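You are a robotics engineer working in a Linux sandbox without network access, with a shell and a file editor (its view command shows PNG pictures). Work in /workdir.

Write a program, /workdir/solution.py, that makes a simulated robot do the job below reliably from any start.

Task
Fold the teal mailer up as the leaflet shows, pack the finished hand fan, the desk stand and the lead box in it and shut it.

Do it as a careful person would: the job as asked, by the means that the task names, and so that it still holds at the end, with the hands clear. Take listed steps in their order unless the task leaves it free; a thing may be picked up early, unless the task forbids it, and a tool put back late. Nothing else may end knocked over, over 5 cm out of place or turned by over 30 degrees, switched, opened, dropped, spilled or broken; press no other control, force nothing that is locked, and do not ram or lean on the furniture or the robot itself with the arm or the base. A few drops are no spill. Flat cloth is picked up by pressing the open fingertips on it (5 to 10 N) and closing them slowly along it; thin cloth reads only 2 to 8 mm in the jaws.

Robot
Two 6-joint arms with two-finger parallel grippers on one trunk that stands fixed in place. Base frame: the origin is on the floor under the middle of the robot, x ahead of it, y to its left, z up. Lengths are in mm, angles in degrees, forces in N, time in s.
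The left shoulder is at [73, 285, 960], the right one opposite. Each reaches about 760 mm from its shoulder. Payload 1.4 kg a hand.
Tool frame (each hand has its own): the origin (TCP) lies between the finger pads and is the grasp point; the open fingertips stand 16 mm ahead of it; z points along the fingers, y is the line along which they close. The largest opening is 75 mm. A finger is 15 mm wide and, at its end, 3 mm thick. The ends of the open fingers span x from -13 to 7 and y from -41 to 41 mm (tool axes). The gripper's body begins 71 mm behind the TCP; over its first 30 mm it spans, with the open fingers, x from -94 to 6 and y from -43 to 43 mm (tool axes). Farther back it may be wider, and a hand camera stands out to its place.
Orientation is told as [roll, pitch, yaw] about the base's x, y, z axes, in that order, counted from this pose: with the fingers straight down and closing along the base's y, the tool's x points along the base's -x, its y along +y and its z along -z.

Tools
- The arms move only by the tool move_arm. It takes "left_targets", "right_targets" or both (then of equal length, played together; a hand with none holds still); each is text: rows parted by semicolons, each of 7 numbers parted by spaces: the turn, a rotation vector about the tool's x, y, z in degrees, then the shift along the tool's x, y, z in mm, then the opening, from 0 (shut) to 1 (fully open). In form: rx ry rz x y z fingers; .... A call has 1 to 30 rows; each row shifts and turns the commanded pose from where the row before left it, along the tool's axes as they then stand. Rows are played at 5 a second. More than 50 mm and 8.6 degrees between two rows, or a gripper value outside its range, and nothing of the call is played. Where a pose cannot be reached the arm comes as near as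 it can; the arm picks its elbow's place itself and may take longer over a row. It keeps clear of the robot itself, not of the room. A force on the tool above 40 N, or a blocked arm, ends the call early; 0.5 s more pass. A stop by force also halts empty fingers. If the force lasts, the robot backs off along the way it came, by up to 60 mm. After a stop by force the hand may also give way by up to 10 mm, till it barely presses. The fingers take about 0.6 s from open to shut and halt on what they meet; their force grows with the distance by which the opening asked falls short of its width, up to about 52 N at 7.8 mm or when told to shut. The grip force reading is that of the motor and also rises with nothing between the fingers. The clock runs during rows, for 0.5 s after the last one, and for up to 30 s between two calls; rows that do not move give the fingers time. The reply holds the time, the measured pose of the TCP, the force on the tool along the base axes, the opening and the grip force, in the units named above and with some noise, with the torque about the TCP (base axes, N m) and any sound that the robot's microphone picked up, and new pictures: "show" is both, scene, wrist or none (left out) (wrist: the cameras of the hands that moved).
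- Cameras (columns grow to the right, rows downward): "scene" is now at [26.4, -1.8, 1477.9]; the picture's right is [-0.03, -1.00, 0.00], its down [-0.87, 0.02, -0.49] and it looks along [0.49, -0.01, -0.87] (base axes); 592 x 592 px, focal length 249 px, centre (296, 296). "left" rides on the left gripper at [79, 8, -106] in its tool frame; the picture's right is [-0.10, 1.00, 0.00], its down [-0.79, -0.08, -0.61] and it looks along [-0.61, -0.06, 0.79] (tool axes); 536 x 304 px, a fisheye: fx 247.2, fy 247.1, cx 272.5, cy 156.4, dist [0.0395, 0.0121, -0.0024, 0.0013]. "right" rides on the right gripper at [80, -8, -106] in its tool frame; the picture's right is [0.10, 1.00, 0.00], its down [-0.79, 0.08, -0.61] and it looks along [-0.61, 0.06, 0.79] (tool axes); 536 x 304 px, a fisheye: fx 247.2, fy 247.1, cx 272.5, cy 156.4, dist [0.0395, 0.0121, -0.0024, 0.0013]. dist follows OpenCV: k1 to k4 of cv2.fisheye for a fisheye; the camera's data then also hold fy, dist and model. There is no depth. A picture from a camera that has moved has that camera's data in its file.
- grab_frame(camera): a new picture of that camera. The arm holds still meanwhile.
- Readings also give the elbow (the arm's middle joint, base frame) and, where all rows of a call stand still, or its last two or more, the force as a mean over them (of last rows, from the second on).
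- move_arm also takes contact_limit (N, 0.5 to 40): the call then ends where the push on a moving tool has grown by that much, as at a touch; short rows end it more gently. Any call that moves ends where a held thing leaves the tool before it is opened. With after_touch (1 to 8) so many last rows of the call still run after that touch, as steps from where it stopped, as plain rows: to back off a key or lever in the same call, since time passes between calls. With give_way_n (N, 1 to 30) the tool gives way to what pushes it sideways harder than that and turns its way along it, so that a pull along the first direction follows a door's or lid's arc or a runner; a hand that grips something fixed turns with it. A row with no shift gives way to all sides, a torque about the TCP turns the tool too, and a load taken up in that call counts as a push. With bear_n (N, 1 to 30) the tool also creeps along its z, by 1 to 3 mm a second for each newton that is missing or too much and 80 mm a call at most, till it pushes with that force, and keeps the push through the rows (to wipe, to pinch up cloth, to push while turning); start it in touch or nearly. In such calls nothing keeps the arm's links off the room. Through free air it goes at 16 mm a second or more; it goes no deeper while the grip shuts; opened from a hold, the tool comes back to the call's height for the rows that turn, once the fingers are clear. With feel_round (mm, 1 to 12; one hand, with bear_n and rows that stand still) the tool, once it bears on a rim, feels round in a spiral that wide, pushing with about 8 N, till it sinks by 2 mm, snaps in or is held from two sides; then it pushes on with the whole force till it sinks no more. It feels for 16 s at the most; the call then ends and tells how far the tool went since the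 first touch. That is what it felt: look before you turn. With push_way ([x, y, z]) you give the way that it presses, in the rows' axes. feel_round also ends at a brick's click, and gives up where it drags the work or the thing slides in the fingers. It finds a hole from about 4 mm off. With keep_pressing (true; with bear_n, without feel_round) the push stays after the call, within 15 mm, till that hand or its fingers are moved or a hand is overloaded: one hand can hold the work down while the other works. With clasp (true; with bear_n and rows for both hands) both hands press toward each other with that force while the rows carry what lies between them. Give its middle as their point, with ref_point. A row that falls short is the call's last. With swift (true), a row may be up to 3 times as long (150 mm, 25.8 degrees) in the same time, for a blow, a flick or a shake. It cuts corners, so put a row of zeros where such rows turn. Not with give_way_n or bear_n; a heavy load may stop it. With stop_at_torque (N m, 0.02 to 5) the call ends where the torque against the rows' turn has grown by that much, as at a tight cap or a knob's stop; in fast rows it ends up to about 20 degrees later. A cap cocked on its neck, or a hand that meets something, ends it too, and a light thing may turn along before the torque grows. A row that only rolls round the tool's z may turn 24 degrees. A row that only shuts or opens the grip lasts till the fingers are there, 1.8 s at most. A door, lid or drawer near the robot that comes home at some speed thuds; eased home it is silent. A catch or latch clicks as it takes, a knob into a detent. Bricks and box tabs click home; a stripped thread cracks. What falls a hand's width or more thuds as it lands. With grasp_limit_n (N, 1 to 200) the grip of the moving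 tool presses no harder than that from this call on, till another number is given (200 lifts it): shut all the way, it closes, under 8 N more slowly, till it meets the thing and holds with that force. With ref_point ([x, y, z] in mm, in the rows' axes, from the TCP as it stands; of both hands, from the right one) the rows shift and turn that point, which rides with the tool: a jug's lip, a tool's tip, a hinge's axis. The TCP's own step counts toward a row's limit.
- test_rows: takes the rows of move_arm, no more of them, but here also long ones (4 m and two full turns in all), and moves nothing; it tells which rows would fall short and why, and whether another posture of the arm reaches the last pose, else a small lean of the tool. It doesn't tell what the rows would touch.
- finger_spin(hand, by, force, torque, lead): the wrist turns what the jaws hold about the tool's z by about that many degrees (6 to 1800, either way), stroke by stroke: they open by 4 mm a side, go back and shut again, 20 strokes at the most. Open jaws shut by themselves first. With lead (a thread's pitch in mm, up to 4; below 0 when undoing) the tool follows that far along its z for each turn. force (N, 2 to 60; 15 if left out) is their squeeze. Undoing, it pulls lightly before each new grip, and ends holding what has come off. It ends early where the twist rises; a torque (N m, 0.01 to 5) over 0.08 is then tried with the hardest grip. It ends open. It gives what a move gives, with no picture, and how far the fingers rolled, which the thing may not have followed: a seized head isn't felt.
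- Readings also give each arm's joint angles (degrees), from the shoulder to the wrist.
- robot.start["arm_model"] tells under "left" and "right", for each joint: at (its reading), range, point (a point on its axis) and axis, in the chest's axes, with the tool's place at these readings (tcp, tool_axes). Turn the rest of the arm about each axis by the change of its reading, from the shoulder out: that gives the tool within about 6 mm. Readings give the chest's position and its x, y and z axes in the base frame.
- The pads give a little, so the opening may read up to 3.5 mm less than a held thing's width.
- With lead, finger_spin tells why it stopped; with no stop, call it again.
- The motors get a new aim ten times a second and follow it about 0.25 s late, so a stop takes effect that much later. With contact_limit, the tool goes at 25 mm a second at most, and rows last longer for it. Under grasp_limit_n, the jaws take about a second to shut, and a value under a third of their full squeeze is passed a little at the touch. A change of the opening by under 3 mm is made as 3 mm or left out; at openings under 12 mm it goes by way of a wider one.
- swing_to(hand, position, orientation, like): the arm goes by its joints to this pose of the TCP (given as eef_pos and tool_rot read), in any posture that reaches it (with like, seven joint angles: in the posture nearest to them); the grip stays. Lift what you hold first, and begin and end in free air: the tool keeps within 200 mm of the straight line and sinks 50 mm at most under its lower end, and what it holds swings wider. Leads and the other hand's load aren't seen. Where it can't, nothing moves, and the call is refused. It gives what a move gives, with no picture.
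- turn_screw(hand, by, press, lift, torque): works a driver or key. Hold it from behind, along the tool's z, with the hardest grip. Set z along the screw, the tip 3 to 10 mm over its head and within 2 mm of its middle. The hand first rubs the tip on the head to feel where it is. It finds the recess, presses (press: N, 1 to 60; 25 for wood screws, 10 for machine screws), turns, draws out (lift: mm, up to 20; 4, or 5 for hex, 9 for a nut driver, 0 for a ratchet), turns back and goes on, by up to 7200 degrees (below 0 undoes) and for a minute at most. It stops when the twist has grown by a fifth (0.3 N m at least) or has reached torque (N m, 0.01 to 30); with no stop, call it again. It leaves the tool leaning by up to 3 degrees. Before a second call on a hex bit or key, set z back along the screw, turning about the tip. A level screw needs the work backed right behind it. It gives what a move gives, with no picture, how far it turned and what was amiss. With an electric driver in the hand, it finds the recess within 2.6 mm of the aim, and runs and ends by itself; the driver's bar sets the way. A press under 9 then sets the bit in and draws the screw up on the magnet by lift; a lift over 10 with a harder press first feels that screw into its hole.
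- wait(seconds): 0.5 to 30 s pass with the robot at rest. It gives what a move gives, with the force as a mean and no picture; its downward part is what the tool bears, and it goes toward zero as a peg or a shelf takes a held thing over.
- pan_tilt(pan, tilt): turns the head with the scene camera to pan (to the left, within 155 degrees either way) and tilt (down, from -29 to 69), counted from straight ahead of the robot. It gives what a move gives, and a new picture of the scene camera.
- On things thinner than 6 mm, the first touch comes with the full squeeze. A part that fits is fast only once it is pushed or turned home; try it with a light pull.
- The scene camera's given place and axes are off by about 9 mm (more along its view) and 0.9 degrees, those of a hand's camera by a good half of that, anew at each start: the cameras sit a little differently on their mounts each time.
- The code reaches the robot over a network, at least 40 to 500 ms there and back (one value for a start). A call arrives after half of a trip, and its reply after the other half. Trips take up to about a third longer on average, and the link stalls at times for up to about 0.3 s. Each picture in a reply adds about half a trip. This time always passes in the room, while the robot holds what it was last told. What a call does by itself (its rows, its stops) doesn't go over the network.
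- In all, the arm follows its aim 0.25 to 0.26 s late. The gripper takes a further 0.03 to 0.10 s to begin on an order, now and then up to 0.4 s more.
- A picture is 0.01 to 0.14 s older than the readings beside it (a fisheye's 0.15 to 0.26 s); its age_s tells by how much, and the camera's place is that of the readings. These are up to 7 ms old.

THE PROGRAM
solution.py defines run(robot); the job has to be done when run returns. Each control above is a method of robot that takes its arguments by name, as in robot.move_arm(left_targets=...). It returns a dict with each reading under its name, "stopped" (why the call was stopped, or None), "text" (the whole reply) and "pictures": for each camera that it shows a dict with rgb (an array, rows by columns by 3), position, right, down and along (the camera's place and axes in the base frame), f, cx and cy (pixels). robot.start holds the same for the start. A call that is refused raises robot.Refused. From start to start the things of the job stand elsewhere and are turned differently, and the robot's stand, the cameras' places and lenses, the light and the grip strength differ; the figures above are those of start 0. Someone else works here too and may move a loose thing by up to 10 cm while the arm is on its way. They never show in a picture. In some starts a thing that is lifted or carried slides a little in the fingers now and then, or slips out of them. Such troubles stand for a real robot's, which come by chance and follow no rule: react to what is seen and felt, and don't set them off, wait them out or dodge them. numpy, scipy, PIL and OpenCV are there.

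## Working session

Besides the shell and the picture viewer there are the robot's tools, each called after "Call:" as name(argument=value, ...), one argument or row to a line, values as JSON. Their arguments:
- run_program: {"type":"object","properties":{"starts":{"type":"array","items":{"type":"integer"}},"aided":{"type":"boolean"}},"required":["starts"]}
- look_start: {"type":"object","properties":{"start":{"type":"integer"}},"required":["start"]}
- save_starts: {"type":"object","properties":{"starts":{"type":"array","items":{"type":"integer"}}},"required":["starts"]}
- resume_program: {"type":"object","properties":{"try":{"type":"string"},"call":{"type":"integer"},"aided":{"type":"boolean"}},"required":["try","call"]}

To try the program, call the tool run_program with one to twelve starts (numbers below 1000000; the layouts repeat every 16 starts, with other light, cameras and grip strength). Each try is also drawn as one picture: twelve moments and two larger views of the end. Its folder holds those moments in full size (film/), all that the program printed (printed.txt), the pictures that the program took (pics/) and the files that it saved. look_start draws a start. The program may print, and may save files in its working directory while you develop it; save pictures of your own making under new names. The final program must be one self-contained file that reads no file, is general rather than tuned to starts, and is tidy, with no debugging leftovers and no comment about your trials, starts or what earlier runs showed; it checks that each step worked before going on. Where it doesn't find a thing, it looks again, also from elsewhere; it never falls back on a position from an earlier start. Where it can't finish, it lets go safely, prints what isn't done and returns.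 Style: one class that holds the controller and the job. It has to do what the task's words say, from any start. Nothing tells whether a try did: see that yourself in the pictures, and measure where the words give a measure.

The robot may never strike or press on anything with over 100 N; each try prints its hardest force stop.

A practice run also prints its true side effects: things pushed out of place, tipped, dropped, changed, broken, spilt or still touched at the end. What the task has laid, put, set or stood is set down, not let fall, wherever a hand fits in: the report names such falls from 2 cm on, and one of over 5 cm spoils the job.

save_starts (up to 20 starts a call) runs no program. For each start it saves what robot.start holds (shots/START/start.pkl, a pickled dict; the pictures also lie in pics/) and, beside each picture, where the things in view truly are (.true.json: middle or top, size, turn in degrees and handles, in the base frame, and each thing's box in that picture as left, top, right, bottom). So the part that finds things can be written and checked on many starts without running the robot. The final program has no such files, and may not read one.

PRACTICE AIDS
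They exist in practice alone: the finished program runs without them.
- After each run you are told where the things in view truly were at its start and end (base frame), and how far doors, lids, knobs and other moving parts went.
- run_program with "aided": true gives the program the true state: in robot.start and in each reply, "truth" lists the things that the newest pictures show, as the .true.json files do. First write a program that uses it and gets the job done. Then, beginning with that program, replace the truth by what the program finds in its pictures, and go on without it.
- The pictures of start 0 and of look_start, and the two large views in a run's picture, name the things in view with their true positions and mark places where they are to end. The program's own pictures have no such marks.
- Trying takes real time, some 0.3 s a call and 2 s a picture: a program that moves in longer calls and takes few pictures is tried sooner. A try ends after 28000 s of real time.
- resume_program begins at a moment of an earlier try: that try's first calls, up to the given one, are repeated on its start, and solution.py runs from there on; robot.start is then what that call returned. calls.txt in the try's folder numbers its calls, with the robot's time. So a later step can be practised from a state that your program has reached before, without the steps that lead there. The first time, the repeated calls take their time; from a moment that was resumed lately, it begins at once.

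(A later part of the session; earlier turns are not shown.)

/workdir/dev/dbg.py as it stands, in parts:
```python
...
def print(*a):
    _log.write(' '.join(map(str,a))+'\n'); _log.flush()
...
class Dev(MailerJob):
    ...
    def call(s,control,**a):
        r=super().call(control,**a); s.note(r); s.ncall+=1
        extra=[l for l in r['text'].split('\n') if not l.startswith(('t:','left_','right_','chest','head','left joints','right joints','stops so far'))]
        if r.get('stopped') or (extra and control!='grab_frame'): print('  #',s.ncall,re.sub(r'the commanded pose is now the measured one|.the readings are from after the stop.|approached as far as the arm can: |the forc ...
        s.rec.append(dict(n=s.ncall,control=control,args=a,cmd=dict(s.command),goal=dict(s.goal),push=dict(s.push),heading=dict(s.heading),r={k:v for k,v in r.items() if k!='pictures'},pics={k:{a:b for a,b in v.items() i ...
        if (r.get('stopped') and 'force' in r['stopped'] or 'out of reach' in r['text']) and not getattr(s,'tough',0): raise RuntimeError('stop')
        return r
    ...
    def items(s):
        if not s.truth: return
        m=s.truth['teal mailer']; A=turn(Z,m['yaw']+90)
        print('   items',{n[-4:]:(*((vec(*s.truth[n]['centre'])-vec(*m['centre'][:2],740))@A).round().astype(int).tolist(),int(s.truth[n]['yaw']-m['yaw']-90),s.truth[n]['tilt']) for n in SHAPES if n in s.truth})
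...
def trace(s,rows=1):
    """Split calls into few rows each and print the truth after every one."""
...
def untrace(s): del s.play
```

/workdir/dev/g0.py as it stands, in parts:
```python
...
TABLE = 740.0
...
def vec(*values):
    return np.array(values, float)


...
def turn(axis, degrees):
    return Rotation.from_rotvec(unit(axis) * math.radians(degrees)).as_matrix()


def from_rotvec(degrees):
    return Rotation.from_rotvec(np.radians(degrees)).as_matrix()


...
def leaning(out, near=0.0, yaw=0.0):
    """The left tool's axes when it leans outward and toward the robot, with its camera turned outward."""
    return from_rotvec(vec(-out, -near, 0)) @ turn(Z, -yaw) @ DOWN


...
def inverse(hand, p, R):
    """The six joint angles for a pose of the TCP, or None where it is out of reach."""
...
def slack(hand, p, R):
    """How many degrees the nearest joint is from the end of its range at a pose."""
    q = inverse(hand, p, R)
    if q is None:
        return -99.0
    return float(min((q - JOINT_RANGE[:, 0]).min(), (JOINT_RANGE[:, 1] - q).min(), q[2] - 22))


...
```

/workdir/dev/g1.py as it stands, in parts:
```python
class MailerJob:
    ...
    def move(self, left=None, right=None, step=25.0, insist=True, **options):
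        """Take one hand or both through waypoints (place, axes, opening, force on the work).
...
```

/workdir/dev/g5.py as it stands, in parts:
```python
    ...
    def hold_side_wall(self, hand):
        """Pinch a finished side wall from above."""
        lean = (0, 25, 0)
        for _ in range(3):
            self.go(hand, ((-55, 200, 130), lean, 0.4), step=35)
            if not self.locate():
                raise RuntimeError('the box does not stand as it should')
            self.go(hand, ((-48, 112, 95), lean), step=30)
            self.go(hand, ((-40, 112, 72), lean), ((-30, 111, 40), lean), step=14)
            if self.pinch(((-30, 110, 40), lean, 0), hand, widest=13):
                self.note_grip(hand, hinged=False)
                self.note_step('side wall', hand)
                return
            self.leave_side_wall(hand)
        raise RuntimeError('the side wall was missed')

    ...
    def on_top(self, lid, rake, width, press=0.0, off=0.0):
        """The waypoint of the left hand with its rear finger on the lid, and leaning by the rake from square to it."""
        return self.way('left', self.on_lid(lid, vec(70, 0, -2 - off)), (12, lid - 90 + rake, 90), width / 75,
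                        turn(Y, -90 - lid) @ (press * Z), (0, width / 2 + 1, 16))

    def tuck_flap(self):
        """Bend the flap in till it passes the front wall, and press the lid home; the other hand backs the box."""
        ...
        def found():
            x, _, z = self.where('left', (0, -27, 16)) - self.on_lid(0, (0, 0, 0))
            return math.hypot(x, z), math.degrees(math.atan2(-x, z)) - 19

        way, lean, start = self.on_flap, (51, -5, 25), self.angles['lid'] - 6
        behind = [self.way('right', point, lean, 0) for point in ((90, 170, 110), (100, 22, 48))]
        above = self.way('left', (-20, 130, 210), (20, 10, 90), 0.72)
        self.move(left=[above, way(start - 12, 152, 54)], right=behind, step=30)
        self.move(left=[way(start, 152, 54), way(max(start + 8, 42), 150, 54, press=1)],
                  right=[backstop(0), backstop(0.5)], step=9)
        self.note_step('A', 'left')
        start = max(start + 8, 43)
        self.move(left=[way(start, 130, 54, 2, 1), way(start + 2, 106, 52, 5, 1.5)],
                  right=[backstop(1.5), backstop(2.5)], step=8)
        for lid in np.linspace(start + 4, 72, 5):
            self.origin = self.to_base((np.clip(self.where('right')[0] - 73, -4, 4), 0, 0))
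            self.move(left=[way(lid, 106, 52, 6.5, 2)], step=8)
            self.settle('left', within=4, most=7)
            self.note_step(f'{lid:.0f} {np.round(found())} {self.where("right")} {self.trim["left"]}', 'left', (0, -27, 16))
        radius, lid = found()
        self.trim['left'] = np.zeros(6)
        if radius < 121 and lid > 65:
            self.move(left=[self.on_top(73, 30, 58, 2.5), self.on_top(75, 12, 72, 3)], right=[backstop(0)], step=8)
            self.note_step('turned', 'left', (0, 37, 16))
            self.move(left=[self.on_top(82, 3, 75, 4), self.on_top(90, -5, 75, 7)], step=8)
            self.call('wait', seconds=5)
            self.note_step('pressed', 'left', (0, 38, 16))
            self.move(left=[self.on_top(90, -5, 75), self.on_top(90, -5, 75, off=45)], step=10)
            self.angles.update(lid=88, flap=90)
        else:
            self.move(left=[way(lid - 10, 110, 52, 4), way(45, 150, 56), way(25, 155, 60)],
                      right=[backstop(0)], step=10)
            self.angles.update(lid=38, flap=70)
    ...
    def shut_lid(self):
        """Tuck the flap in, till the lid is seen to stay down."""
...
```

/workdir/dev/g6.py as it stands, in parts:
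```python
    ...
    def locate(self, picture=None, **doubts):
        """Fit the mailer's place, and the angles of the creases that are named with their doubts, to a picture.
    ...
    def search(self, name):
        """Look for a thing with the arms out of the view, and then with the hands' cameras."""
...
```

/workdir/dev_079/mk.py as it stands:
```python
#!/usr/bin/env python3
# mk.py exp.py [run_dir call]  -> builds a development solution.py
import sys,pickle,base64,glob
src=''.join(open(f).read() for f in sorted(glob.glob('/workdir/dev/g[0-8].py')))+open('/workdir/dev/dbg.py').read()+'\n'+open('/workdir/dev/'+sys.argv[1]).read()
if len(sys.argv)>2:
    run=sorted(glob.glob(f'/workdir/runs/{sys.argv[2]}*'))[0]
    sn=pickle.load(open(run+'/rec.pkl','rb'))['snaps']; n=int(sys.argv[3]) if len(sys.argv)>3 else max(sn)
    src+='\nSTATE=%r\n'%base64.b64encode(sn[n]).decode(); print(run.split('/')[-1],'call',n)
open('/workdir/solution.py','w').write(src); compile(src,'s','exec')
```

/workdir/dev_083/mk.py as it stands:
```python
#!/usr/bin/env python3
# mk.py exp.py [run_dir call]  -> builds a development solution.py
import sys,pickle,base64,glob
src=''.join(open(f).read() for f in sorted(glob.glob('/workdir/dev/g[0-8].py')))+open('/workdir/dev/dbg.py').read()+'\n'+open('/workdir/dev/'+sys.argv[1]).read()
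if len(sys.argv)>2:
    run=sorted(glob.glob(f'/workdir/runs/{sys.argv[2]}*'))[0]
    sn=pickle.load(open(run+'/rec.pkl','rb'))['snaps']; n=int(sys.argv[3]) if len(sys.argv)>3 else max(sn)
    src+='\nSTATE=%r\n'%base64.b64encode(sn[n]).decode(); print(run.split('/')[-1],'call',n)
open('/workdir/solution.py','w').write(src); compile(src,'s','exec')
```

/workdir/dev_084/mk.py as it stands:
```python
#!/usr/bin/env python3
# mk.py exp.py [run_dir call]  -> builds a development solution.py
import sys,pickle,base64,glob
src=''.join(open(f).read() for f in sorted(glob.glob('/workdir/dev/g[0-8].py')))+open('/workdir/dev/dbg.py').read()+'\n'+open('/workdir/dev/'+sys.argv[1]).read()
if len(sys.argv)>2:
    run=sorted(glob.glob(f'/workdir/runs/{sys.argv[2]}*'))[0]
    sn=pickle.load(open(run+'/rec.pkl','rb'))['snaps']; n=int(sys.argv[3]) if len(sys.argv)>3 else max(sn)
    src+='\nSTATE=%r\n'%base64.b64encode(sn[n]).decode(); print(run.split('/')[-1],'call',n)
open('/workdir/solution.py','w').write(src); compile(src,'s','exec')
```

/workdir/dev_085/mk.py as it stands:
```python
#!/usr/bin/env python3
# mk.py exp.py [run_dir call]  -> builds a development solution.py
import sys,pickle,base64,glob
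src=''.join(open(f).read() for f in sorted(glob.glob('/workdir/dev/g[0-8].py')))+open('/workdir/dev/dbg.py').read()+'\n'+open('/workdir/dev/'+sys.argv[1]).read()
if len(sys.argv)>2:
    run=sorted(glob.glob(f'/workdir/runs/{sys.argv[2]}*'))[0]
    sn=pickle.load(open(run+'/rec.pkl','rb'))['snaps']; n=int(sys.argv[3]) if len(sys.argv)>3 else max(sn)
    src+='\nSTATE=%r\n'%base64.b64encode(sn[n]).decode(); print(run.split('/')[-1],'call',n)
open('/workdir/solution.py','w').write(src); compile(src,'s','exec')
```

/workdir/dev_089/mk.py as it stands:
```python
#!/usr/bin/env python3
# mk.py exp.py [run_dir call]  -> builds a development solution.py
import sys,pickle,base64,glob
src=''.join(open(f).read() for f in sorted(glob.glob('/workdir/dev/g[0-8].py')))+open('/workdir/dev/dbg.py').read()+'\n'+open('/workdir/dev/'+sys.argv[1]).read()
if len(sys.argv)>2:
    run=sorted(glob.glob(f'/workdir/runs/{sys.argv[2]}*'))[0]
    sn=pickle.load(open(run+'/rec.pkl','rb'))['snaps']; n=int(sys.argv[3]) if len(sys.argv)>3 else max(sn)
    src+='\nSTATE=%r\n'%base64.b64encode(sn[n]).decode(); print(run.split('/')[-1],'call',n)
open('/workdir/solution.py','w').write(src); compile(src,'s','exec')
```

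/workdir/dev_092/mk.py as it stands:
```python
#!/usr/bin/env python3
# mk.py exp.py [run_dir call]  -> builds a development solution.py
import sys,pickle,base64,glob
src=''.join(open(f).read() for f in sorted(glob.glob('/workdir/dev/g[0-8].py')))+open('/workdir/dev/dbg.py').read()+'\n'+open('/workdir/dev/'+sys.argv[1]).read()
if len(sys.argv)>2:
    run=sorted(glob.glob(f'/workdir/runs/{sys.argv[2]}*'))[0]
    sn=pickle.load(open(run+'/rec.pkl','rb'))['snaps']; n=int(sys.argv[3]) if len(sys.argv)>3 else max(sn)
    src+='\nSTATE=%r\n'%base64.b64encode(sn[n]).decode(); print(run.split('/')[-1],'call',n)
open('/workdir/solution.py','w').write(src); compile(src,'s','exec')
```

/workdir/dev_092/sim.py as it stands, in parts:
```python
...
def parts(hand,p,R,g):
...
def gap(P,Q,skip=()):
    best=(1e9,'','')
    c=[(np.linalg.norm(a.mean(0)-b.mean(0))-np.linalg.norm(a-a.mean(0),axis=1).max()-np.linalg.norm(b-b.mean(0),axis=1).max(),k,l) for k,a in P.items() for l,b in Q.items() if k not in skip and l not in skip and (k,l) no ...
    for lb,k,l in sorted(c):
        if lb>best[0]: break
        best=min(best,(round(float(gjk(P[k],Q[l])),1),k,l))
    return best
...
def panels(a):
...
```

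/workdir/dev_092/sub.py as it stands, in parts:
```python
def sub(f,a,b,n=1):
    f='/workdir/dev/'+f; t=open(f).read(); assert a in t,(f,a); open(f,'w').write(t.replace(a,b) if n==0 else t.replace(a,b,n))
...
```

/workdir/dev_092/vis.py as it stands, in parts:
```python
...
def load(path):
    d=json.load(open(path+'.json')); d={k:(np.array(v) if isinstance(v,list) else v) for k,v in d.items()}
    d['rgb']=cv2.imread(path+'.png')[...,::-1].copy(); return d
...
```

View /workdir/view/a.png

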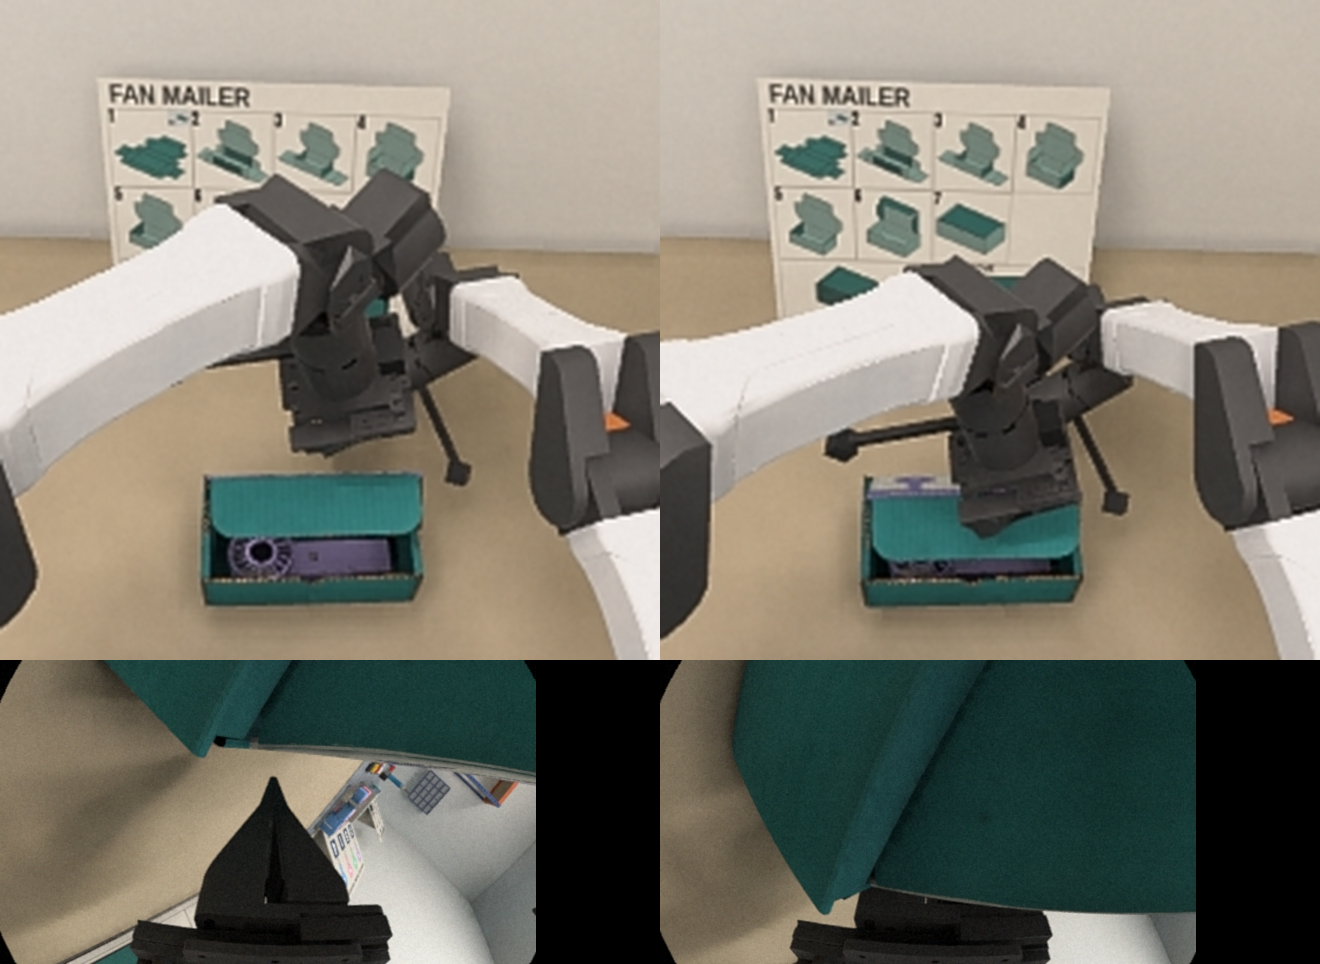

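```bash
cd /workdir; sed -n 60,100p dev/sim.py; python3 - <<'EOF'
import pickle,numpy as np
np.set_printoptions(precision=1,suppress=True,linewidth=200)
for run,ns in (('093_start39',(392,393,394)),('089_start23',None),('093_start43',(383,384,385))):
    d=pickle.load(open(f'/workdir/runs/{run}/rec.pkl','rb')); R={x['n']:x for x in d['rec']}
    if ns is None:
        import re; n=int(re.search(r'\[(\d+)\] A:',open(f'/workdir/runs/{run}/log.txt').read())[1]); ns=(n-1,n,n+1)
    for n in ns:
        r=R[n]['r']; print(run,n,r['right_eef_pos'],r['right_tool_rot'],'goal',R[n]['goal']['right'][0],'cmd',R[n]['cmd']['right'][0],r['right_moment'],r['right_wrist_force'], [l for l in r['text'].split('\n') if not l.startswith(('t:','left','right','chest','head'))])
EOF
```

```text
    def hinge(T,pt,ax,name):
        R=turn(ax,a.get(name,0)); pt=vec(*pt,1.5); return (T[0]+T[1]@(pt-R@pt),T[1]@R)
    def put(n,T,poly): out[n]=np.array([[x,y,z] for z in(0,3) for x,y in poly],float)@T[1].T+T[0]
    I=(np.zeros(3),np.eye(3)); rc=lambda x0,x1,w:[(x0,-w),(x1,-w),(x1,w),(x0,w)]
    put('base',I,rc(-64,64,113.3)); fw=hinge(I,(-64,0),Y,'fw');put('fw',fw,rc(-128.3,-64,109.8))
    bw=hinge(I,(64,0),-Y,'bw');put('bw',bw,rc(64,129,109.8)); lid=hinge(bw,(129,0),-Y,'lid');put('lid',lid,rc(129,253.7,101.7))
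    put('tf',hinge(lid,(253.7,0),-Y,'tf'),[(253.7,-98),(297,-98),(308,-93),(312,-83),(312,83),(308,93),(297,98),(253.7,98)])
    for s,n in((1,'l'),(-1,'r')):
        m=lambda P,sx=1:[(x*sx,y*s) for x,y in P]; ear=[(67,109.8),(125.8,109.8),(125.8,144),(112,170),(70,170),(67,167)]
        put(n+'fe',hinge(fw,(0,s*109.8),s*X,n+'fe'),m(ear,-1)); put(n+'be',hinge(bw,(0,s*109.8),s*X,n+'be'),m(ear))
        ow=hinge(I,(0,s*113.3),s*X,n+'ow');put(n+'ow',ow,m([(-65.5,113.3),(65.5,113.3),(65.5,178.3),(-65.5,178.3)]))
        wt=hinge(ow,(0,s*178.3),s*X,n+'wt');put(n+'wt',wt,m([(-61.5,178.3),(61.5,178.3),(61.5,185),(-61.5,185)]))
        put(n+'iw',hinge(wt,(0,s*185),s*X,n+'iw'),m([(-61.5,185),(61.5,185),(59,249),(-59,249)]))
        put(n+'lw',hinge(lid,(0,s*101.7),s*X,n+'lw'),m(WING))
    return out
def draw(groups,eye,target,size=440,scale=0.9):
    d=unit(vec(*target)-vec(*eye)); r=unit(np.cross(d,Z if abs(d[2])<.99 else X)); dn=np.cross(d,r); A=np.column_stack([r,dn,d])
    im=np.full((size,size,3),235,np.uint8); zb=np.full((size,size),1e9); yy,xx=np.mgrid[:size,:size]
    for P,col in groups:
        for k,v in P.items():
            c=(v-vec(*target))@A*scale+[size/2,size/2,0]; H=ConvexHull(c); m=np.zeros((size,size),np.uint8)
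            o=ConvexHull(c[:,:2]).vertices; cv2.fillPoly(m,[np.round(c[o,:2]).astype(np.int32)],1); idx=np.nonzero(m)
            E=H.equations[H.equations[:,2]<-1e-3]
            if not len(idx[0]) or not len(E): continue
            zz=-(E[:,0,None]*idx[1]+E[:,1,None]*idx[0]+E[:,3,None])/E[:,2,None]; f=zz.argmax(0); z=np.minimum(zz.max(0),c[:,2].max()); ok=z<zb[idx]
            sh=0.6+0.4*(E[:,:3]@unit([-.4,-.7,-.6])); zb[idx[0][ok],idx[1][ok]]=z[ok]; im[idx[0][ok],idx[1][ok]]=np.clip(sh[f[ok],None]*np.array(col),0,255)
    return im
O=vec(360,0,TABLE)
def tp(pt,R,g,spot=(0,0,16)): return (O+vec(*pt)-R@vec(*spot),R,g)
def scene(a,L=None,Rr=None):
    g=[({k:v+O for k,v in panels(a).items()},(170,180,60))]
    if L: g.append((parts('left',*L),(90,90,200)))
    if Rr: g.append((parts('right',*Rr),(200,120,90)))
    return g
def sheet(scenes,views=((-1,-.35,.6),),fn='a',size=340,scale=0.7,tgt=(20,0,70)):
    ims=[]
    for g in scenes:
        for v in views: ims.append(draw(g,O+vec(*tgt)+vec(*v)*1000,O+vec(*tgt),size,scale))
    n=min(len(ims),1380//size)
    while len(ims)%n: ims.append(ims[0]*0)
    cv2.imwrite(f'/workdir/view/{fn}.png',np.vstack([np.hstack(ims[i:i+n]) for i in range(0,len(ims),n)]))
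093_start39 392 [523.8, -58.3, 796.9] [50.4, -17.5, 23.6] goal [515.9 -60.7 798. ] cmd [521.7 -56.8 787.4] [0.03, 0.0, 0.0] [-0.4, -0.7, 1.3] ['stops so far: 1, the hardest at 40 N']
093_start39 393 [486.8, -54.2, 787.7] [50.9, -13.8, 22.9] goal [488.3 -51.4 790. ] cmd [492.8 -48.  796.9] [0.03, -0.02, 0.03] [-3.1, -0.1, -0.4] ['stops so far: 1, the hardest at 40 N']
093_start39 394 [494.0, -53.5, 792.7] [49.8, -14.9, 23.2] goal [488.3 -51.4 790. ] cmd [483.4 -46.8 794.8] [0.01, 0.02, 0.01] [-0.1, -0.6, 1.1] ['stops so far: 1, the hardest at 40 N']
089_start23 402 [529.8, -40.1, 797.2] [51.4, -21.7, 24.8] goal [521.1 -41.  798. ] cmd [527.5 -38.1 786.6] [0.01, 0.02, 0.02] [-0.3, -0.4, 0.4] []
089_start23 403 [496.3, -34.6, 783.6] [50.7, -13.9, 24.6] goal [493.2 -32.5 790. ] cmd [499.6 -30.1 796.7] [0.0, -0.04, 0.01] [-2.2, -0.1, -0.7] []
089_start23 404 [496.7, -33.6, 784.8] [50.5, -13.9, 24.5] goal [493.2 -32.5 790. ] cmd [490.5 -28.9 794.6] [0.02, -0.01, 0.01] [-0.1, -0.1, 0.2] []
093_start43 383 [515.1, -47.2, 788.5] [47.5, -15.0, 24.6] goal [518.3 -51.4 798. ] cmd [519.6 -42.8 782.3] [0.01, 0.02, 0.03] [-4.8, -1.0, 0.5] []
093_start43 384 [489.6, -37.4, 781.2] [47.8, -15.2, 23.7] goal [490.5 -42.6 790. ] cmd [490.3 -33.1 793.3] [0.0, -0.02, 0.0] [4.0, -0.5, -1.4] []
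093_start43 385 [488.3, -37.1, 779.9] [47.8, -14.9, 23.5] goal [490.5 -42.6 790. ] cmd [480.3 -32.1 790.8] [0.06, 0.07, 0.04] [7.4, -0.3, -1.2] []
```

```bash
cd /workdir; cat > /tmp/c.py <<'EOF'
exec(open('/workdir/dev/sim.py').read())
O=vec(410,-28,TABLE); m=vec(1,-1,1)
def A(l): return dict(fw=90,bw=90,lid=l,tf=66,llw=87,rlw=87,**{s+k:v for s in 'lr' for k,v in dict(fe=90,be=90,ow=90,wt=85,iw=95).items()})
def right(pt,lean):
    R=leaning(*lean)*m*m[:,None]; return parts('right',O+vec(*pt)*m-R@vec(0,0,16),R,0)
def left(lid,along,width):
    R=leaning(17,max(lid-45,21-lid/2),90); pt=vec(64.5,0,66.5)+turn(Y,-90-lid)@vec(along,0,36)
    return parts('left',O+pt-R@vec(0,-width/2-1,16),R,width/75)
def top(lid,rake,width):
    R=leaning(12,lid-90+rake,90); pt=vec(64.5,0,66.5)+turn(Y,-90-lid)@vec(70,0,-2)
    return parts('left',O+pt-R@vec(0,width/2+1,16),R,width/75)
for lean in ((51,-5,25),(51,-5,15),(51,-5,5),(51,-12,15),(56,-5,15),(51,-12,25),(45,-5,10)):
  print(lean,'slack',round(slack('right',O+vec(73,-11,40),leaning(*lean)*m*m[:,None])))
  for pt in ((100,22,48),(85,16,40),(73,11,40),(68,15,31)):
    P=right(pt,lean); out=[]
    for l in (33,41):
        Q={k:v+O for k,v in panels(A(l)).items()}; out.append(gap(P,Q,skip=('f+','f-')))
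    print('  ',pt,out)
  P=right((73,11,40),lean); print('   arms',[gap(P,L) for L in (left(23,152,54),left(42,150,54),left(50,106,52),left(72,106,52),top(75,12,72),top(90,-5,75))])
EOF
python3 /tmp/c.py
```

```text
(51, -5, 25) slack 38
   (100, 22, 48) [(28.0, 'cam', 'rlw'), (28.4, 'cam', 'rlw')]
   (85, 16, 40) [(19.8, 'f-root', 'lid'), (19.9, 'f-root', 'lid')]
   (73, 11, 40) [(9.2, 'f-root', 'lid'), (9.2, 'f-root', 'lid')]
   (68, 15, 31) [(0.6, 'f-root', 'lid'), (0.6, 'f-root', 'lid')]
   arms [(60.2, 'fore', 'f+root'), (64.6, 'fore', 'f+root'), (55.3, 'plate', 'f+'), (70.9, 'f+', 'f+'), (40.0, 'plate', 'f+root'), (29.4, 'plate', 'f+root')]
(51, -5, 15) slack 38
   (100, 22, 48) [(19.0, 'cam', 'rlw'), (19.5, 'cam', 'rlw')]
   (85, 16, 40) [(12.1, 'cam', 'rlw'), (12.6, 'cam', 'rlw')]
   (73, 11, 40) [(6.6, 'cam', 'rlw'), (7.0, 'f-root', 'bw')]
   (68, 15, 31) [(0.0, 'f-root', 'bw'), (0.0, 'f-root', 'bw')]
   arms [(64.3, 'fore', 'f+root'), (68.3, 'fore', 'f+root'), (57.9, 'plate', 'f+'), (71.5, 'f+', 'f+'), (44.1, 'plate', 'f+root'), (34.8, 'plate', 'f+root')]
(51, -5, 5) slack 38
   (100, 22, 48) [(9.7, 'cam', 'rlw'), (10.7, 'cam', 'rlw')]
   (85, 16, 40) [(2.8, 'cam', 'rlw'), (3.3, 'cam', 'rlw')]
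   (73, 11, 40) [(0.0, 'cam', 'rlw'), (0.0, 'cam', 'rlw')]
   (68, 15, 31) [(0.0, 'f-root', 'bw'), (0.0, 'f-root', 'bw')]
   arms [(68.4, 'fore', 'f+root'), (72.1, 'fore', 'f+root'), (62.2, 'plate', 'f+'), (68.1, 'cam', 'f+root'), (49.4, 'plate', 'f+root'), (41.4, 'plate', 'f+root')]
(51, -12, 15) slack 28
   (100, 22, 48) [(23.7, 'cam', 'rlw'), (26.0, 'cam', 'rlw')]
   (85, 16, 40) [(16.8, 'cam', 'rlw'), (17.2, 'cam', 'rlw')]
   (73, 11, 40) [(11.2, 'cam', 'rlw'), (11.8, 'cam', 'rlw')]
   (68, 15, 31) [(6.2, 'f-root', 'bw'), (6.2, 'f-root', 'bw')]
   arms [(65.0, 'fore', 'f+root'), (67.2, 'elbow', 'm5'), (66.2, 'plate', 'f+'), (75.2, 'f+', 'f+'), (54.8, 'plate', 'f+root'), (47.1, 'plate', 'f+root')]
(56, -5, 15) slack 33
   (100, 22, 48) [(23.6, 'cam', 'rlw'), (24.0, 'cam', 'rlw')]
   (85, 16, 40) [(16.7, 'cam', 'rlw'), (16.9, 'f-root', 'bw')]
   (73, 11, 40) [(5.3, 'f-root', 'bw'), (5.3, 'f-root', 'bw')]
   (68, 15, 31) [(0.0, 'f+root', 'lid'), (0.0, 'f+root', 'lid')]
   arms [(72.6, 'fore', 'f+root'), (76.1, 'elbow', 'm5'), (63.2, 'plate', 'f+'), (73.2, 'f+', 'f+'), (47.4, 'plate', 'f+root'), (36.6, 'plate', 'f+root')]
(51, -12, 25) slack 29
   (100, 22, 48) [(32.4, 'cam', 'rlw'), (33.0, 'cam', 'rlw')]
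   (85, 16, 40) [(25.6, 'cam', 'rlw'), (25.9, 'cam', 'rlw')]
   (73, 11, 40) [(14.9, 'f-root', 'lid'), (15.0, 'f-root', 'bw')]
   (68, 15, 31) [(6.8, 'f+root', 'lid'), (6.8, 'f-root', 'lid')]
   arms [(61.3, 'fore', 'f+root'), (64.6, 'elbow', 'm5'), (62.9, 'plate', 'f+'), (74.7, 'f+', 'f+'), (50.1, 'plate', 'f+root'), (40.9, 'plate', 'f+root')]
(45, -5, 10) slack 41
   (100, 22, 48) [(7.2, 'cam', 'rlw'), (9.9, 'cam', 'rlw')]
   (85, 16, 40) [(0.3, 'cam', 'rlw'), (0.9, 'cam', 'rlw')]
   (73, 11, 40) [(0.0, 'cam', 'rlw'), (0.0, 'cam', 'rlw')]
   (68, 15, 31) [(0.0, 'cam', 'rlw'), (0.0, 'cam', 'rlw')]
   arms [(55.6, 'fore', 'f+root'), (61.1, 'fore', 'f+root'), (54.6, 'plate', 'f+'), (63.5, 'cam', 'f+root'), (43.7, 'plate', 'f+root'), (34.6, 'cam', 'f+root')]
```

```bash
cd /workdir; cat > dev/e60.py <<'EOF'
def exp(s):
    way, lean, start = s.on_flap, (51, -5, 25), s.angles['lid'] - 6
    backstop=lambda force: s.way('right', (73, 11, 40), lean, 0, (-force, 0, 0))
    behind = [s.way('right', point, lean, 0) for point in ((90, 170, 110), (100, 22, 48))]
    above = s.way('left', (-20, 130, 210), (20, 10, 90), 0.72)
    trace(s,24)
    s.move(left=[above, way(start - 12, 152, 54)], right=behind, step=30)
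    s.move(right=[backstop(0), backstop(0.5)], step=9)
    s.move(left=[way(start, 152, 54), way(max(start + 8, 42), 150, 54, press=1)], step=9)
    s.call('grab_frame',camera='scene')
EOF
python3 dev/mk.py e60.py 093_start39 391
```

```text
093_start39 call 391
```

Call:
resume_program(
  try="093_start39",
  call=391,
  aided=true,
)

```text
start 39: the program ran to its end; ended at 762 s after 4 calls; force stops 0; side effects: fan box lid is still touched; picture: runs/095_start39/film.png
truly, at the start (base frame, mm): teal mailer middle [418.0, 53.0, 741.0], turned -109.0 degrees; finished hand fan middle [584.0, 278.0, 762.0], turned 148.0 degrees; teal mailer inside top [422.0, 52.0, 743.0], turned -109.0 degrees; desk stand middle [567.0, -212.0, 753.0], turned 3.0 degrees; lead box middle [363.0, -275.0, 751.0], turned 17.0 degrees; teal mailer front wall middle [327.0, 84.0, 741.0], turned to 0.0 degrees (shut 90.0, open 0.0); teal mailer left front ear middle [373.0, 215.0, 741.0], turned to -0.0 degrees (shut 90.0, open 0.0); teal mailer right inner wall middle [348.0, -153.0, 741.0], turned to 0.0 degrees (shut 90.0, open 0.0); teal mailer right front ear middle [283.0, -47.0, 741.0], turned to -0.0 degrees (shut 90.0, open 0.0); teal mailer right wall top middle [359.0, -119.0, 741.0], turned to 0.0 degrees (shut 90.0, open 0.0); teal mailer right outer wall middle [371.0, -85.0, 741.0], turned to 0.0 degrees (shut 90.0, open 0.0); teal mailer left outer wall middle [466.0, 191.0, 741.0], turned to 0.0 degrees (shut 90.0, open 0.0); teal mailer left wall top middle [477.0, 225.0, 741.0], turned to 0.0 degrees (shut 90.0, open 0.0); teal mailer back wall middle [510.0, 22.0, 741.0], turned to -0.0 degrees (shut 90.0, open 0.0); teal mailer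 right back ear middle [463.0, -109.0, 741.0], turned to 0.0 degrees (shut 90.0, open 0.0); teal mailer left inner wall middle [489.0, 258.0, 741.0], turned to 0.0 degrees (shut 90.0, open 0.0)
truly, at the end (base frame, mm): teal mailer middle [380.0, -26.0, 741.0], turned -91.0 degrees; finished hand fan middle [360.0, -27.0, 765.0], turned -91.0 degrees; lead box middle [423.0, -71.0, 754.0], turned 89.0 degrees; teal mailer back wall middle [444.0, -28.0, 774.0], turned to 91.0 degrees (shut 90.0, open 0.0); teal mailer lid middle [394.0, -27.0, 845.0], turned to 50.6 degrees (shut 90.0, open 0.0); teal mailer tuck flap middle [320.0, -25.0, 870.0], turned to 66.4 degrees (shut 90.0, open 0.0); teal mailer right back ear middle [413.0, -137.0, 772.0], turned to 89.6 degrees (shut 90.0, open 0.0); teal mailer left lid wing middle [380.0, 77.0, 827.0], turned to 88.1 degrees (shut 90.0, open 0.0); teal mailer right lid wing middle [376.0, -129.0, 827.0], turned to 88.1 degrees (shut 90.0, open 0.0); teal mailer right inner wall middle [378.0, -133.0, 775.0], turned to 93.8 degrees (shut 90.0, open 0.0); teal mailer right wall top middle [378.0, -136.0, 807.0], turned to 85.5 degrees (shut 90.0, open 0.0); teal mailer right outer wall middle [378.0, -140.0, 774.0], turned to 89.6 degrees (shut 90.0, open 0.0); teal mailer front wall middle [316.0, -25.0, 774.0], turned to 89.5 degrees (shut 90.0, open 0.0); teal mailer left wall top middle [383.0, 84.0, 807.0], turned to 80.8 degrees (shut 90.0, open 0.0); teal mailer left outer wall middle [383.0, 87.0, 774.0], turned to 89.6 degrees (shut 90.0, open 0.0); mailer leaflet middle [844.0, 20.0, 873.0], turned -90.0 degrees
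truly, parts that move: teal mailer front wall turns from 90 (shut) to 0 (open) degrees: 0 at the start, 0 to 89.5 on the way, 89.5 at the end; teal mailer left front ear turns from 90 (shut) to 0 (open) degrees: -0 at the start, -0 to -0 on the way, -0 at the end; teal mailer right inner wall turns from 90 (shut) to 0 (open) degrees: 0 at the start, 0 to 93.8 on the way, 93.8 at the end; teal mailer right front ear turns from 90 (shut) to 0 (open) degrees: -0 at the start, -0 to -0 on the way, -0 at the end; teal mailer right wall top turns from 90 (shut) to 0 (open) degrees: 0 at the start, 0 to 85.5 on the way, 85.5 at the end; teal mailer right outer wall turns from 90 (shut) to 0 (open) degrees: 0 at the start, 0 to 89.6 on the way, 89.6 at the end; teal mailer left outer wall turns from 90 (shut) to 0 (open) degrees: 0 at the start, 0 to 89.6 on the way, 89.6 at the end; teal mailer left wall top turns from 90 (shut) to 0 (open) degrees: 0 at the start, 0 to 80.8 on the way, 80.8 at the end
```

```bash
cd /workdir; cat runs/095_start39/log.txt
```

```text
   ~392 box 410 -30 3 l=33 f=66 front [ -1.2   1.7 206.6] rear [ 52.9   3.9 221.1] r [ 96.6 -22.2  39.9] [-3.  3. -1.] [-2. -0.  2.]
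   ~393 box 380 -26 -1 l=33 f=66 front [ -2.4   4.8 206.6] rear [ 51.7   6.9 220.9] r [ 75.4 -14.8  45. ] [-2.  3. -2.] [ 1. -1.  2.]
   ~394 box 380 -26 -1 l=50 f=66 front [-65.1   7.6 151. ] rear [ -9.1   8.3 150.6] r [ 71.  -13.5  43.2] [0. 2. 3.] [-4. -1.  0.]
== MARK end call 395 t 761.9
```

```bash
cd /workdir; cat > /tmp/c.py <<'EOF'
exec(open('/workdir/dev/sim.py').read())
d=pickle.load(open('/workdir/runs/095_start39/rec.pkl','rb')); R={x['n']:x for x in d['rec']}
p,A=R[392]['cmd']['right']; o,yaw=R[392]['box']
print('heading',R[392]['heading']['right'],R[393]['heading']['right'])
def show(p,A): print((p+16*A[:,2]-o)@turn(Z,yaw),inverse('right',p,A))
show(p,A)
for row in R[393]['args']['right_targets'].split(';'):
    v=vec(*map(float,row.split())); p=p+A@v[3:6]; A=A@from_rotvec(v[:3]); show(p,A)
for n in (392,393,394): print(R[n]['r']['right_joint angles'],R[n]['r']['right_elbow'],R[n]['r']['right_opening'],R[n]['r']['t'])
print(R[393]['r']['text'])
EOF
python3 /tmp/c.py
```

```text
heading [ 1.   1.  -1.  -1.  -0.2  1. ] [ 1.  -1.   1.  -1.   0.9  1. ]
[105.9 -18.1  37.9] [ 13.8  81.   29.2  64.4  36.9 -14.4]
[100.8 -15.5  55.3] [ 14.3  77.6  31.8  65.4  37.7 -13.6]
[ 93.7 -13.5  52.3] [ 14.7  73.7  40.3  60.3  38.  -13. ]
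[ 86.9 -11.5  49.2] [ 15.1  70.8  46.5  56.3  38.3 -12.3]
[80.2 -9.5 46.1] [ 15.6  68.5  51.8  52.8  38.8 -11.6]
[77.7 -9.1 45.5] [ 15.7  68.6  51.9  53.2  38.7 -11.5]
[13.7, 82.1, 0.0, 26.5, 68.2, 37.6, -15.8] [333.0, -233.1, 997.1] 0.0 757.2
[14.9, 68.8, 0.0, 51.8, 53.5, 38.4, -12.6] [317.1, -231.1, 1055.1] 0.0 758.9
[15.2, 68.7, 0.0, 52.5, 53.8, 38.5, -12.4] [317.0, -230.0, 1056.2] 0.0 761.9
t: 758.9
left_eef_pos: [431.5, -14.9, 963.8]
left_tool_rot: [13.5, -14.4, -84.9]
left_wrist_force: [-2.3, 3.0, -1.6]
left_moment: [-0.03, -0.04, 0.01]
left_opening: 53.7
left_grasp_force: 0.1
left_joint angles: [44.0, 39.5, 0.0, 55.7, 65.1, 91.0, -39.4]
left_elbow: [195.0, 169.0, 1164.1]
right_eef_pos: [495.2, -55.4, 793.9]
right_tool_rot: [50.1, -15.6, 23.0]
right_wrist_force: [0.9, -1.1, 1.5]
right_moment: [0.02, -0.02, 0.01]
right_opening: 0.0
right_grasp_force: 44.0
right_joint angles: [14.9, 68.8, 0.0, 51.8, 53.5, 38.4, -12.6]
right_elbow: [317.1, -231.1, 1055.1]
right joints allow a turn about the tool's z of: [130.0, -110.0]
chest position: [0.2, 0.0, 960.0]
chest axes: [[1.0, 0.0, 0.0], [0.0, 1.0, 0.0], [0.0, 0.0, 1.0]]
head pan, tilt: [0.1, 58.1]
stops so far: 1, the hardest at 40 N
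```

```bash
cd /workdir; python3 - <<'EOF'
exec(open('/workdir/dev/sub.py').read())
sub('g5.py',"""        self.move(left=[way(start, 152, 54), way(max(start + 8, 42), 150, 54, press=1)],
                  right=[backstop(0), backstop(0.5)], step=9)
""","""        for _ in range(3):
            self.move(right=[backstop(0)], step=3)
            before = self.origin
            if not self.locate() or np.linalg.norm(self.origin - before) < 6:
                break
        self.move(left=[way(start, 152, 54), way(max(start + 8, 42), 150, 54, press=1)], step=9)
""")
sub('g5.py',"""turn(Y, -90 - lid) @ (press * Z), (0, width / 2 + 1, 16))""","""turn(Y, -90 - lid) @ (press * vec(0.3, 0, 1)), (0, width / 2 + 1, 16))""")
sub('g5.py',"""            self.move(left=[self.on_top(73, 30, 58, 2.5), self.on_top(75, 12, 72, 3)], right=[backstop(0)], step=8)
""","""            self.move(left=[way(73, 106, 52, 6.5, 4.5), self.on_top(74, 30, 58, 5.5), self.on_top(77, 12, 72, 5)],
                      right=[backstop(2.5), backstop(0)], step=8)
""")
sub('g5.py',"self.on_top(82, 3, 75, 4)","self.on_top(82, 3, 75, 5)")
EOF
cat dev/sub.py; grep -n "def locate" -A32 dev/g6.py
cat > dev/e60.py <<'EOF'
def exp(s):
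    note=s.note_step
    def n(tag,*a,**k):
        note(tag,*a,**k)
        if tag.startswith('72'): trace(s,TR)
        if tag=='turned': untrace(s)
    s.note_step=n; s.snap=lambda:0
    s.tuck_flap(); s.shut_lid()
TR=2
EOF
python3 dev/mk.py e60.py 093_start39 391
```

```text
def sub(f,a,b,n=1):
    f='/workdir/dev/'+f; t=open(f).read(); assert a in t,(f,a); open(f,'w').write(t.replace(a,b) if n==0 else t.replace(a,b,n))
def cut(f,a,b,new):
    f='/workdir/dev/'+f; t=open(f).read(); i=t.index(a); j=t.index(b,i+1) if b else len(t); open(f,'w').write(t[:i]+new+t[j:])
36:    def locate(self, picture=None, **doubts):
37-        """Fit the mailer's place, and the angles of the creases that are named with their doubts, to a picture.
38-
39-        Tells whether the picture bears the fit out.
40-        """
41-        def solids(x):
42-            return placed(folded(dict(zip(names, x[3:]))), vec(*x[:2], TABLE), turn(Z, x[2]))
43-
44-        def fit(*shift):
45-            guess = np.r_[np.r_[self.origin[:2], self.yaw] + shift, [self.angles.get(name, 0) for name in names]]
46-            spread = np.r_[(25, 25, 8) if whole else (6, 2, 1), [doubts.get(name, 2.5) for name in names]]
47-            return fit_shape(picture, 'card', solids, guess, spread, self.other_teal if whole else None)
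48-
49-        picture = picture or self.shot('scene')
50-        whole = picture['name'] == 'scene'
51-        names = list({**{name: 0 for name, angle in self.angles.items() if angle}, **doubts})
52-        fits = [fit(0, 0, 0)]
53-        if whole and fits[0][2] > 0.11:
54-            fits += [fit(*shift) for shift in np.vstack([np.eye(3), -np.eye(3)]) * (70, 70, 25)]
55-        x, shown, belied = min(fits, key=lambda found: found[2] / (found[1] + 0.1))
56-        self.origin, self.yaw = vec(*x[:2], TABLE), x[2]
57-        if whole and self.angles.get('front'):
58-            self.origin = self.to_base((-3, 0, 0))           # the front wall's shaded foot does not show as teal
59-        self.angles.update({name: angle for name, angle in zip(names, x[3:]) if name in doubts})
60-        self.located(shown, belied, doubts)
61-        return shown > 0.08 and belied < 0.13
62-
63-    def survey(self):
64-        """Map the free part of the table, choose where to fold, and find the three things."""
65-        picture = self.shot('scene')
66-        blank = grown(self.covered(picture, self.mailer()), 3)
67-        self.other_teal = grown((picture['card'][0] > 0.3) & ~blank, 2) & ~blank
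68-        bare = self.ground_map(picture, picture['table'] | blank | grown(picture['lilac'][0] > 0.5, 3))
093_start39 call 391
```

Call:
resume_program(
  try="093_start39",
  call=391,
  aided=true,
)

```text
start 39: the program ran to its end; ended at 806 s after 34 calls; force stops 0; side effects: none; picture: runs/096_start39/film.png
truly, at the start (base frame, mm): teal mailer middle [418.0, 53.0, 741.0], turned -109.0 degrees; finished hand fan middle [584.0, 278.0, 762.0], turned 148.0 degrees; teal mailer inside top [422.0, 52.0, 743.0], turned -109.0 degrees; desk stand middle [567.0, -212.0, 753.0], turned 3.0 degrees; lead box middle [363.0, -275.0, 751.0], turned 17.0 degrees; teal mailer front wall middle [327.0, 84.0, 741.0], turned to 0.0 degrees (shut 90.0, open 0.0); teal mailer left front ear middle [373.0, 215.0, 741.0], turned to -0.0 degrees (shut 90.0, open 0.0); teal mailer right inner wall middle [348.0, -153.0, 741.0], turned to 0.0 degrees (shut 90.0, open 0.0); teal mailer right front ear middle [283.0, -47.0, 741.0], turned to -0.0 degrees (shut 90.0, open 0.0); teal mailer right wall top middle [359.0, -119.0, 741.0], turned to 0.0 degrees (shut 90.0, open 0.0); teal mailer right outer wall middle [371.0, -85.0, 741.0], turned to 0.0 degrees (shut 90.0, open 0.0); teal mailer left outer wall middle [466.0, 191.0, 741.0], turned to 0.0 degrees (shut 90.0, open 0.0); teal mailer left wall top middle [477.0, 225.0, 741.0], turned to 0.0 degrees (shut 90.0, open 0.0); teal mailer back wall middle [510.0, 22.0, 741.0], turned to -0.0 degrees (shut 90.0, open 0.0); teal mailer right back ear middle [463.0, -109.0, 741.0], turned to 0.0 degrees (shut 90.0, open 0.0); teal mailer left inner wall middle [489.0, 258.0, 741.0], turned to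 0.0 degrees (shut 90.0, open 0.0)
truly, at the end (base frame, mm): teal mailer middle [401.0, -28.0, 741.0], turned -91.0 degrees; teal mailer left wall top middle [404.0, 82.0, 807.0], turned to 80.8 degrees (shut 90.0, open 0.0); teal mailer right wall top middle [398.0, -138.0, 807.0], turned to 85.4 degrees (shut 90.0, open 0.0); teal mailer left outer wall middle [404.0, 86.0, 774.0], turned to 89.6 degrees (shut 90.0, open 0.0); teal mailer left inner wall middle [404.0, 79.0, 776.0], turned to 98.5 degrees (shut 90.0, open 0.0); teal mailer right outer wall middle [398.0, -141.0, 774.0], turned to 89.6 degrees (shut 90.0, open 0.0); teal mailer right inner wall middle [398.0, -134.0, 775.0], turned to 93.9 degrees (shut 90.0, open 0.0); teal mailer back wall middle [465.0, -29.0, 774.0], turned to 91.0 degrees (shut 90.0, open 0.0); teal mailer lid middle [402.0, -28.0, 804.0], turned to 91.2 degrees (shut 90.0, open 0.0); teal mailer front wall middle [337.0, -26.0, 774.0], turned to 89.3 degrees (shut 90.0, open 0.0); folded orange t-shirt middle [460.0, -524.0, 769.0], turned -89.0 degrees; folded orange t-shirt middle [466.0, -532.0, 749.0], turned -91.0 degrees; mailer leaflet middle [844.0, 20.0, 873.0], turned -90.0 degrees; black charging lead middle [379.0, 613.0, 742.0]
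truly, parts that move: teal mailer front wall turns from 90 (shut) to 0 (open) degrees: 0 at the start, 0 to 89.5 on the way, 89.3 at the end; teal mailer left front ear turns from 90 (shut) to 0 (open) degrees: -0 at the start, -0 to -0 on the way, -0 at the end; teal mailer right inner wall turns from 90 (shut) to 0 (open) degrees: 0 at the start, 0 to 93.9 on the way, 93.9 at the end; teal mailer right front ear turns from 90 (shut) to 0 (open) degrees: -0 at the start, -0 to -0 on the way, -0 at the end; teal mailer right wall top turns from 90 (shut) to 0 (open) degrees: 0 at the start, 0 to 85.5 on the way, 85.4 at the end; teal mailer right outer wall turns from 90 (shut) to 0 (open) degrees: 0 at the start, 0 to 89.6 on the way, 89.6 at the end; teal mailer left outer wall turns from 90 (shut) to 0 (open) degrees: 0 at the start, 0 to 89.7 on the way, 89.6 at the end; teal mailer left wall top turns from 90 (shut) to 0 (open) degrees: 0 at the start, 0 to 80.8 on the way, 80.8 at the end
```

```bash
cd /workdir; cut -c1-200 runs/096_start39/log.txt
```

```text
  locate[394] d= [-1.1 -2.5] -0.1 q 0.64 0.06  | box 408 -29 741 3 0 fw=90 liw=98 lwing=86 low=90 lwt=81 l=33 riw=94 rwing=86 row=90 rwt=86 tf=66  tabl=105.9,0.6 tabr=105.8,0.1
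[395] A: l [-35.8   1.8 149.7] e=[-1.2  1.8 -4.1] r=0.5 F=[0.6 0.6 2.6] o=53.7
[400] 47 [111.  48.] [ 75.4 -16.   31.3] [ 0.  -0.4 -1.2 -1.7  2.3 -0.4]: l [-37.7   5.7 108.9] e=[-0.1  5.7 -3.6] r=1.6 F=[-6.2  3.8  0.9] o=51.3
[404] 53 [109.  53.] [ 73.4 -16.1  31.4] [ 0.2 -0.8 -1.  -2.3  0.5  0. ]: l [-39.3   0.5 100.8] e=[ 2.7  0.5 -0.3] r=1.0 F=[-5.8  4.2  1.6] o=51.0
[405] 60 [113.  59.] [ 73.  -16.1  31.4] [ 0.2 -0.8 -1.  -2.3  0.5  0. ]: l [-46.    3.6  90.3] e=[-0.9  3.6  1. ] r=1.0 F=[-2.  -0.2  3.1] o=51.0
[409] 66 [104.  63.] [ 73.2 -16.1  31.5] [ 0.7 -0.3 -0.7 -1.1 -1.6  0. ]: l [-38.6  -2.5  80.2] e=[ 8.4 -2.5  3. ] r=2.2 F=[-3.4  3.7  0.8] o=51.3
[413] 72 [105.  70.] [ 72.9 -16.   31.5] [ 1.1 -0.  -0.5  0.2 -2.9  0.9]: l [-40.2  -4.7  69.2] e=[ 7.2 -4.7  4.2] r=2.0 F=[-0.8 -1.3  2.2] o=51.3
   ~414 box 412 -27 1 l=71 f=118 front [-51.6  -4.5  63.8] rear [14.6  2.1 96.2] r [ 74.7 -16.2  36.3] [-4.  1.  6.] [-0. -1. -0.]
   ~415 box 412 -27 1 l=70 f=115 front [-56.8  -3.7  69.4] rear [12.8  0.9 94.3] r [ 75.2 -16.1  36.3] [-1.  2.  7.] [1. 0. 0.]
   ~416 box 404 -28 -1 l=85 f=95 front [-76.2   0.2  65.2] rear [-3.1  0.6 76.6] r [ 75.2 -16.4  36.3] [-2.  1.  3.] [-0.  0. -0.]
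   ~417 box 401 -28 -1 l=85 f=94 front [-80.2   2.1  76.8] rear [-6.3  1.2 75.9] r [ 75.2 -16.4  36.3] [-1.  2.  3.] [-0.  1.  0.]
[417] turned: l [-6.3  1.2 75.9] e=[-3.   1.2 -8.2] r=1.3 F=[-1.1  2.4  2.6] o=72.4
[419] pressed: l [-8.5  3.7 69.1] e=[-2.5  3.7  0.5] r=1.9 F=[-0.7 -0.8 14.2] o=74.8
[421] off: l [-16.8 126.4 206.9] e=[ 0.6 -1.4 -3.1] r=0.8 F=[ 1.6 -1.7  0.4] o=54.1
  locate[425] d= [-0.3 -1.3] -0.6 q 0.16 0.04  | box 401 -28 741 -1 0 fw=89 liw=98 lwing=89 low=90 lwt=81 l=91 riw=94 rwing=89 row=90 rwt=85 tf=88  tabl=105.9,0.6 tabr=105.8,0.1
  locate[425] d= [ 0.7 -2.7] -0.5 q 0.49 0.02 lid=91-1 flap=88+2 | box 401 -28 741 -1 0 fw=89 liw=98 lwing=89 low=90 lwt=81 l=91 riw=94 rwing=89 row=90 rwt=85 tf=88  tabl=105.9,0.6 tabr=105.8,0.1
[425] side view: l [-22.4 212.9 112.3] e=[-1.7 -0.  -2.7] r=0.7 F=[ 0.  -0.9  0.5] o=75.1
== MARK end call 425 t 806.1
```

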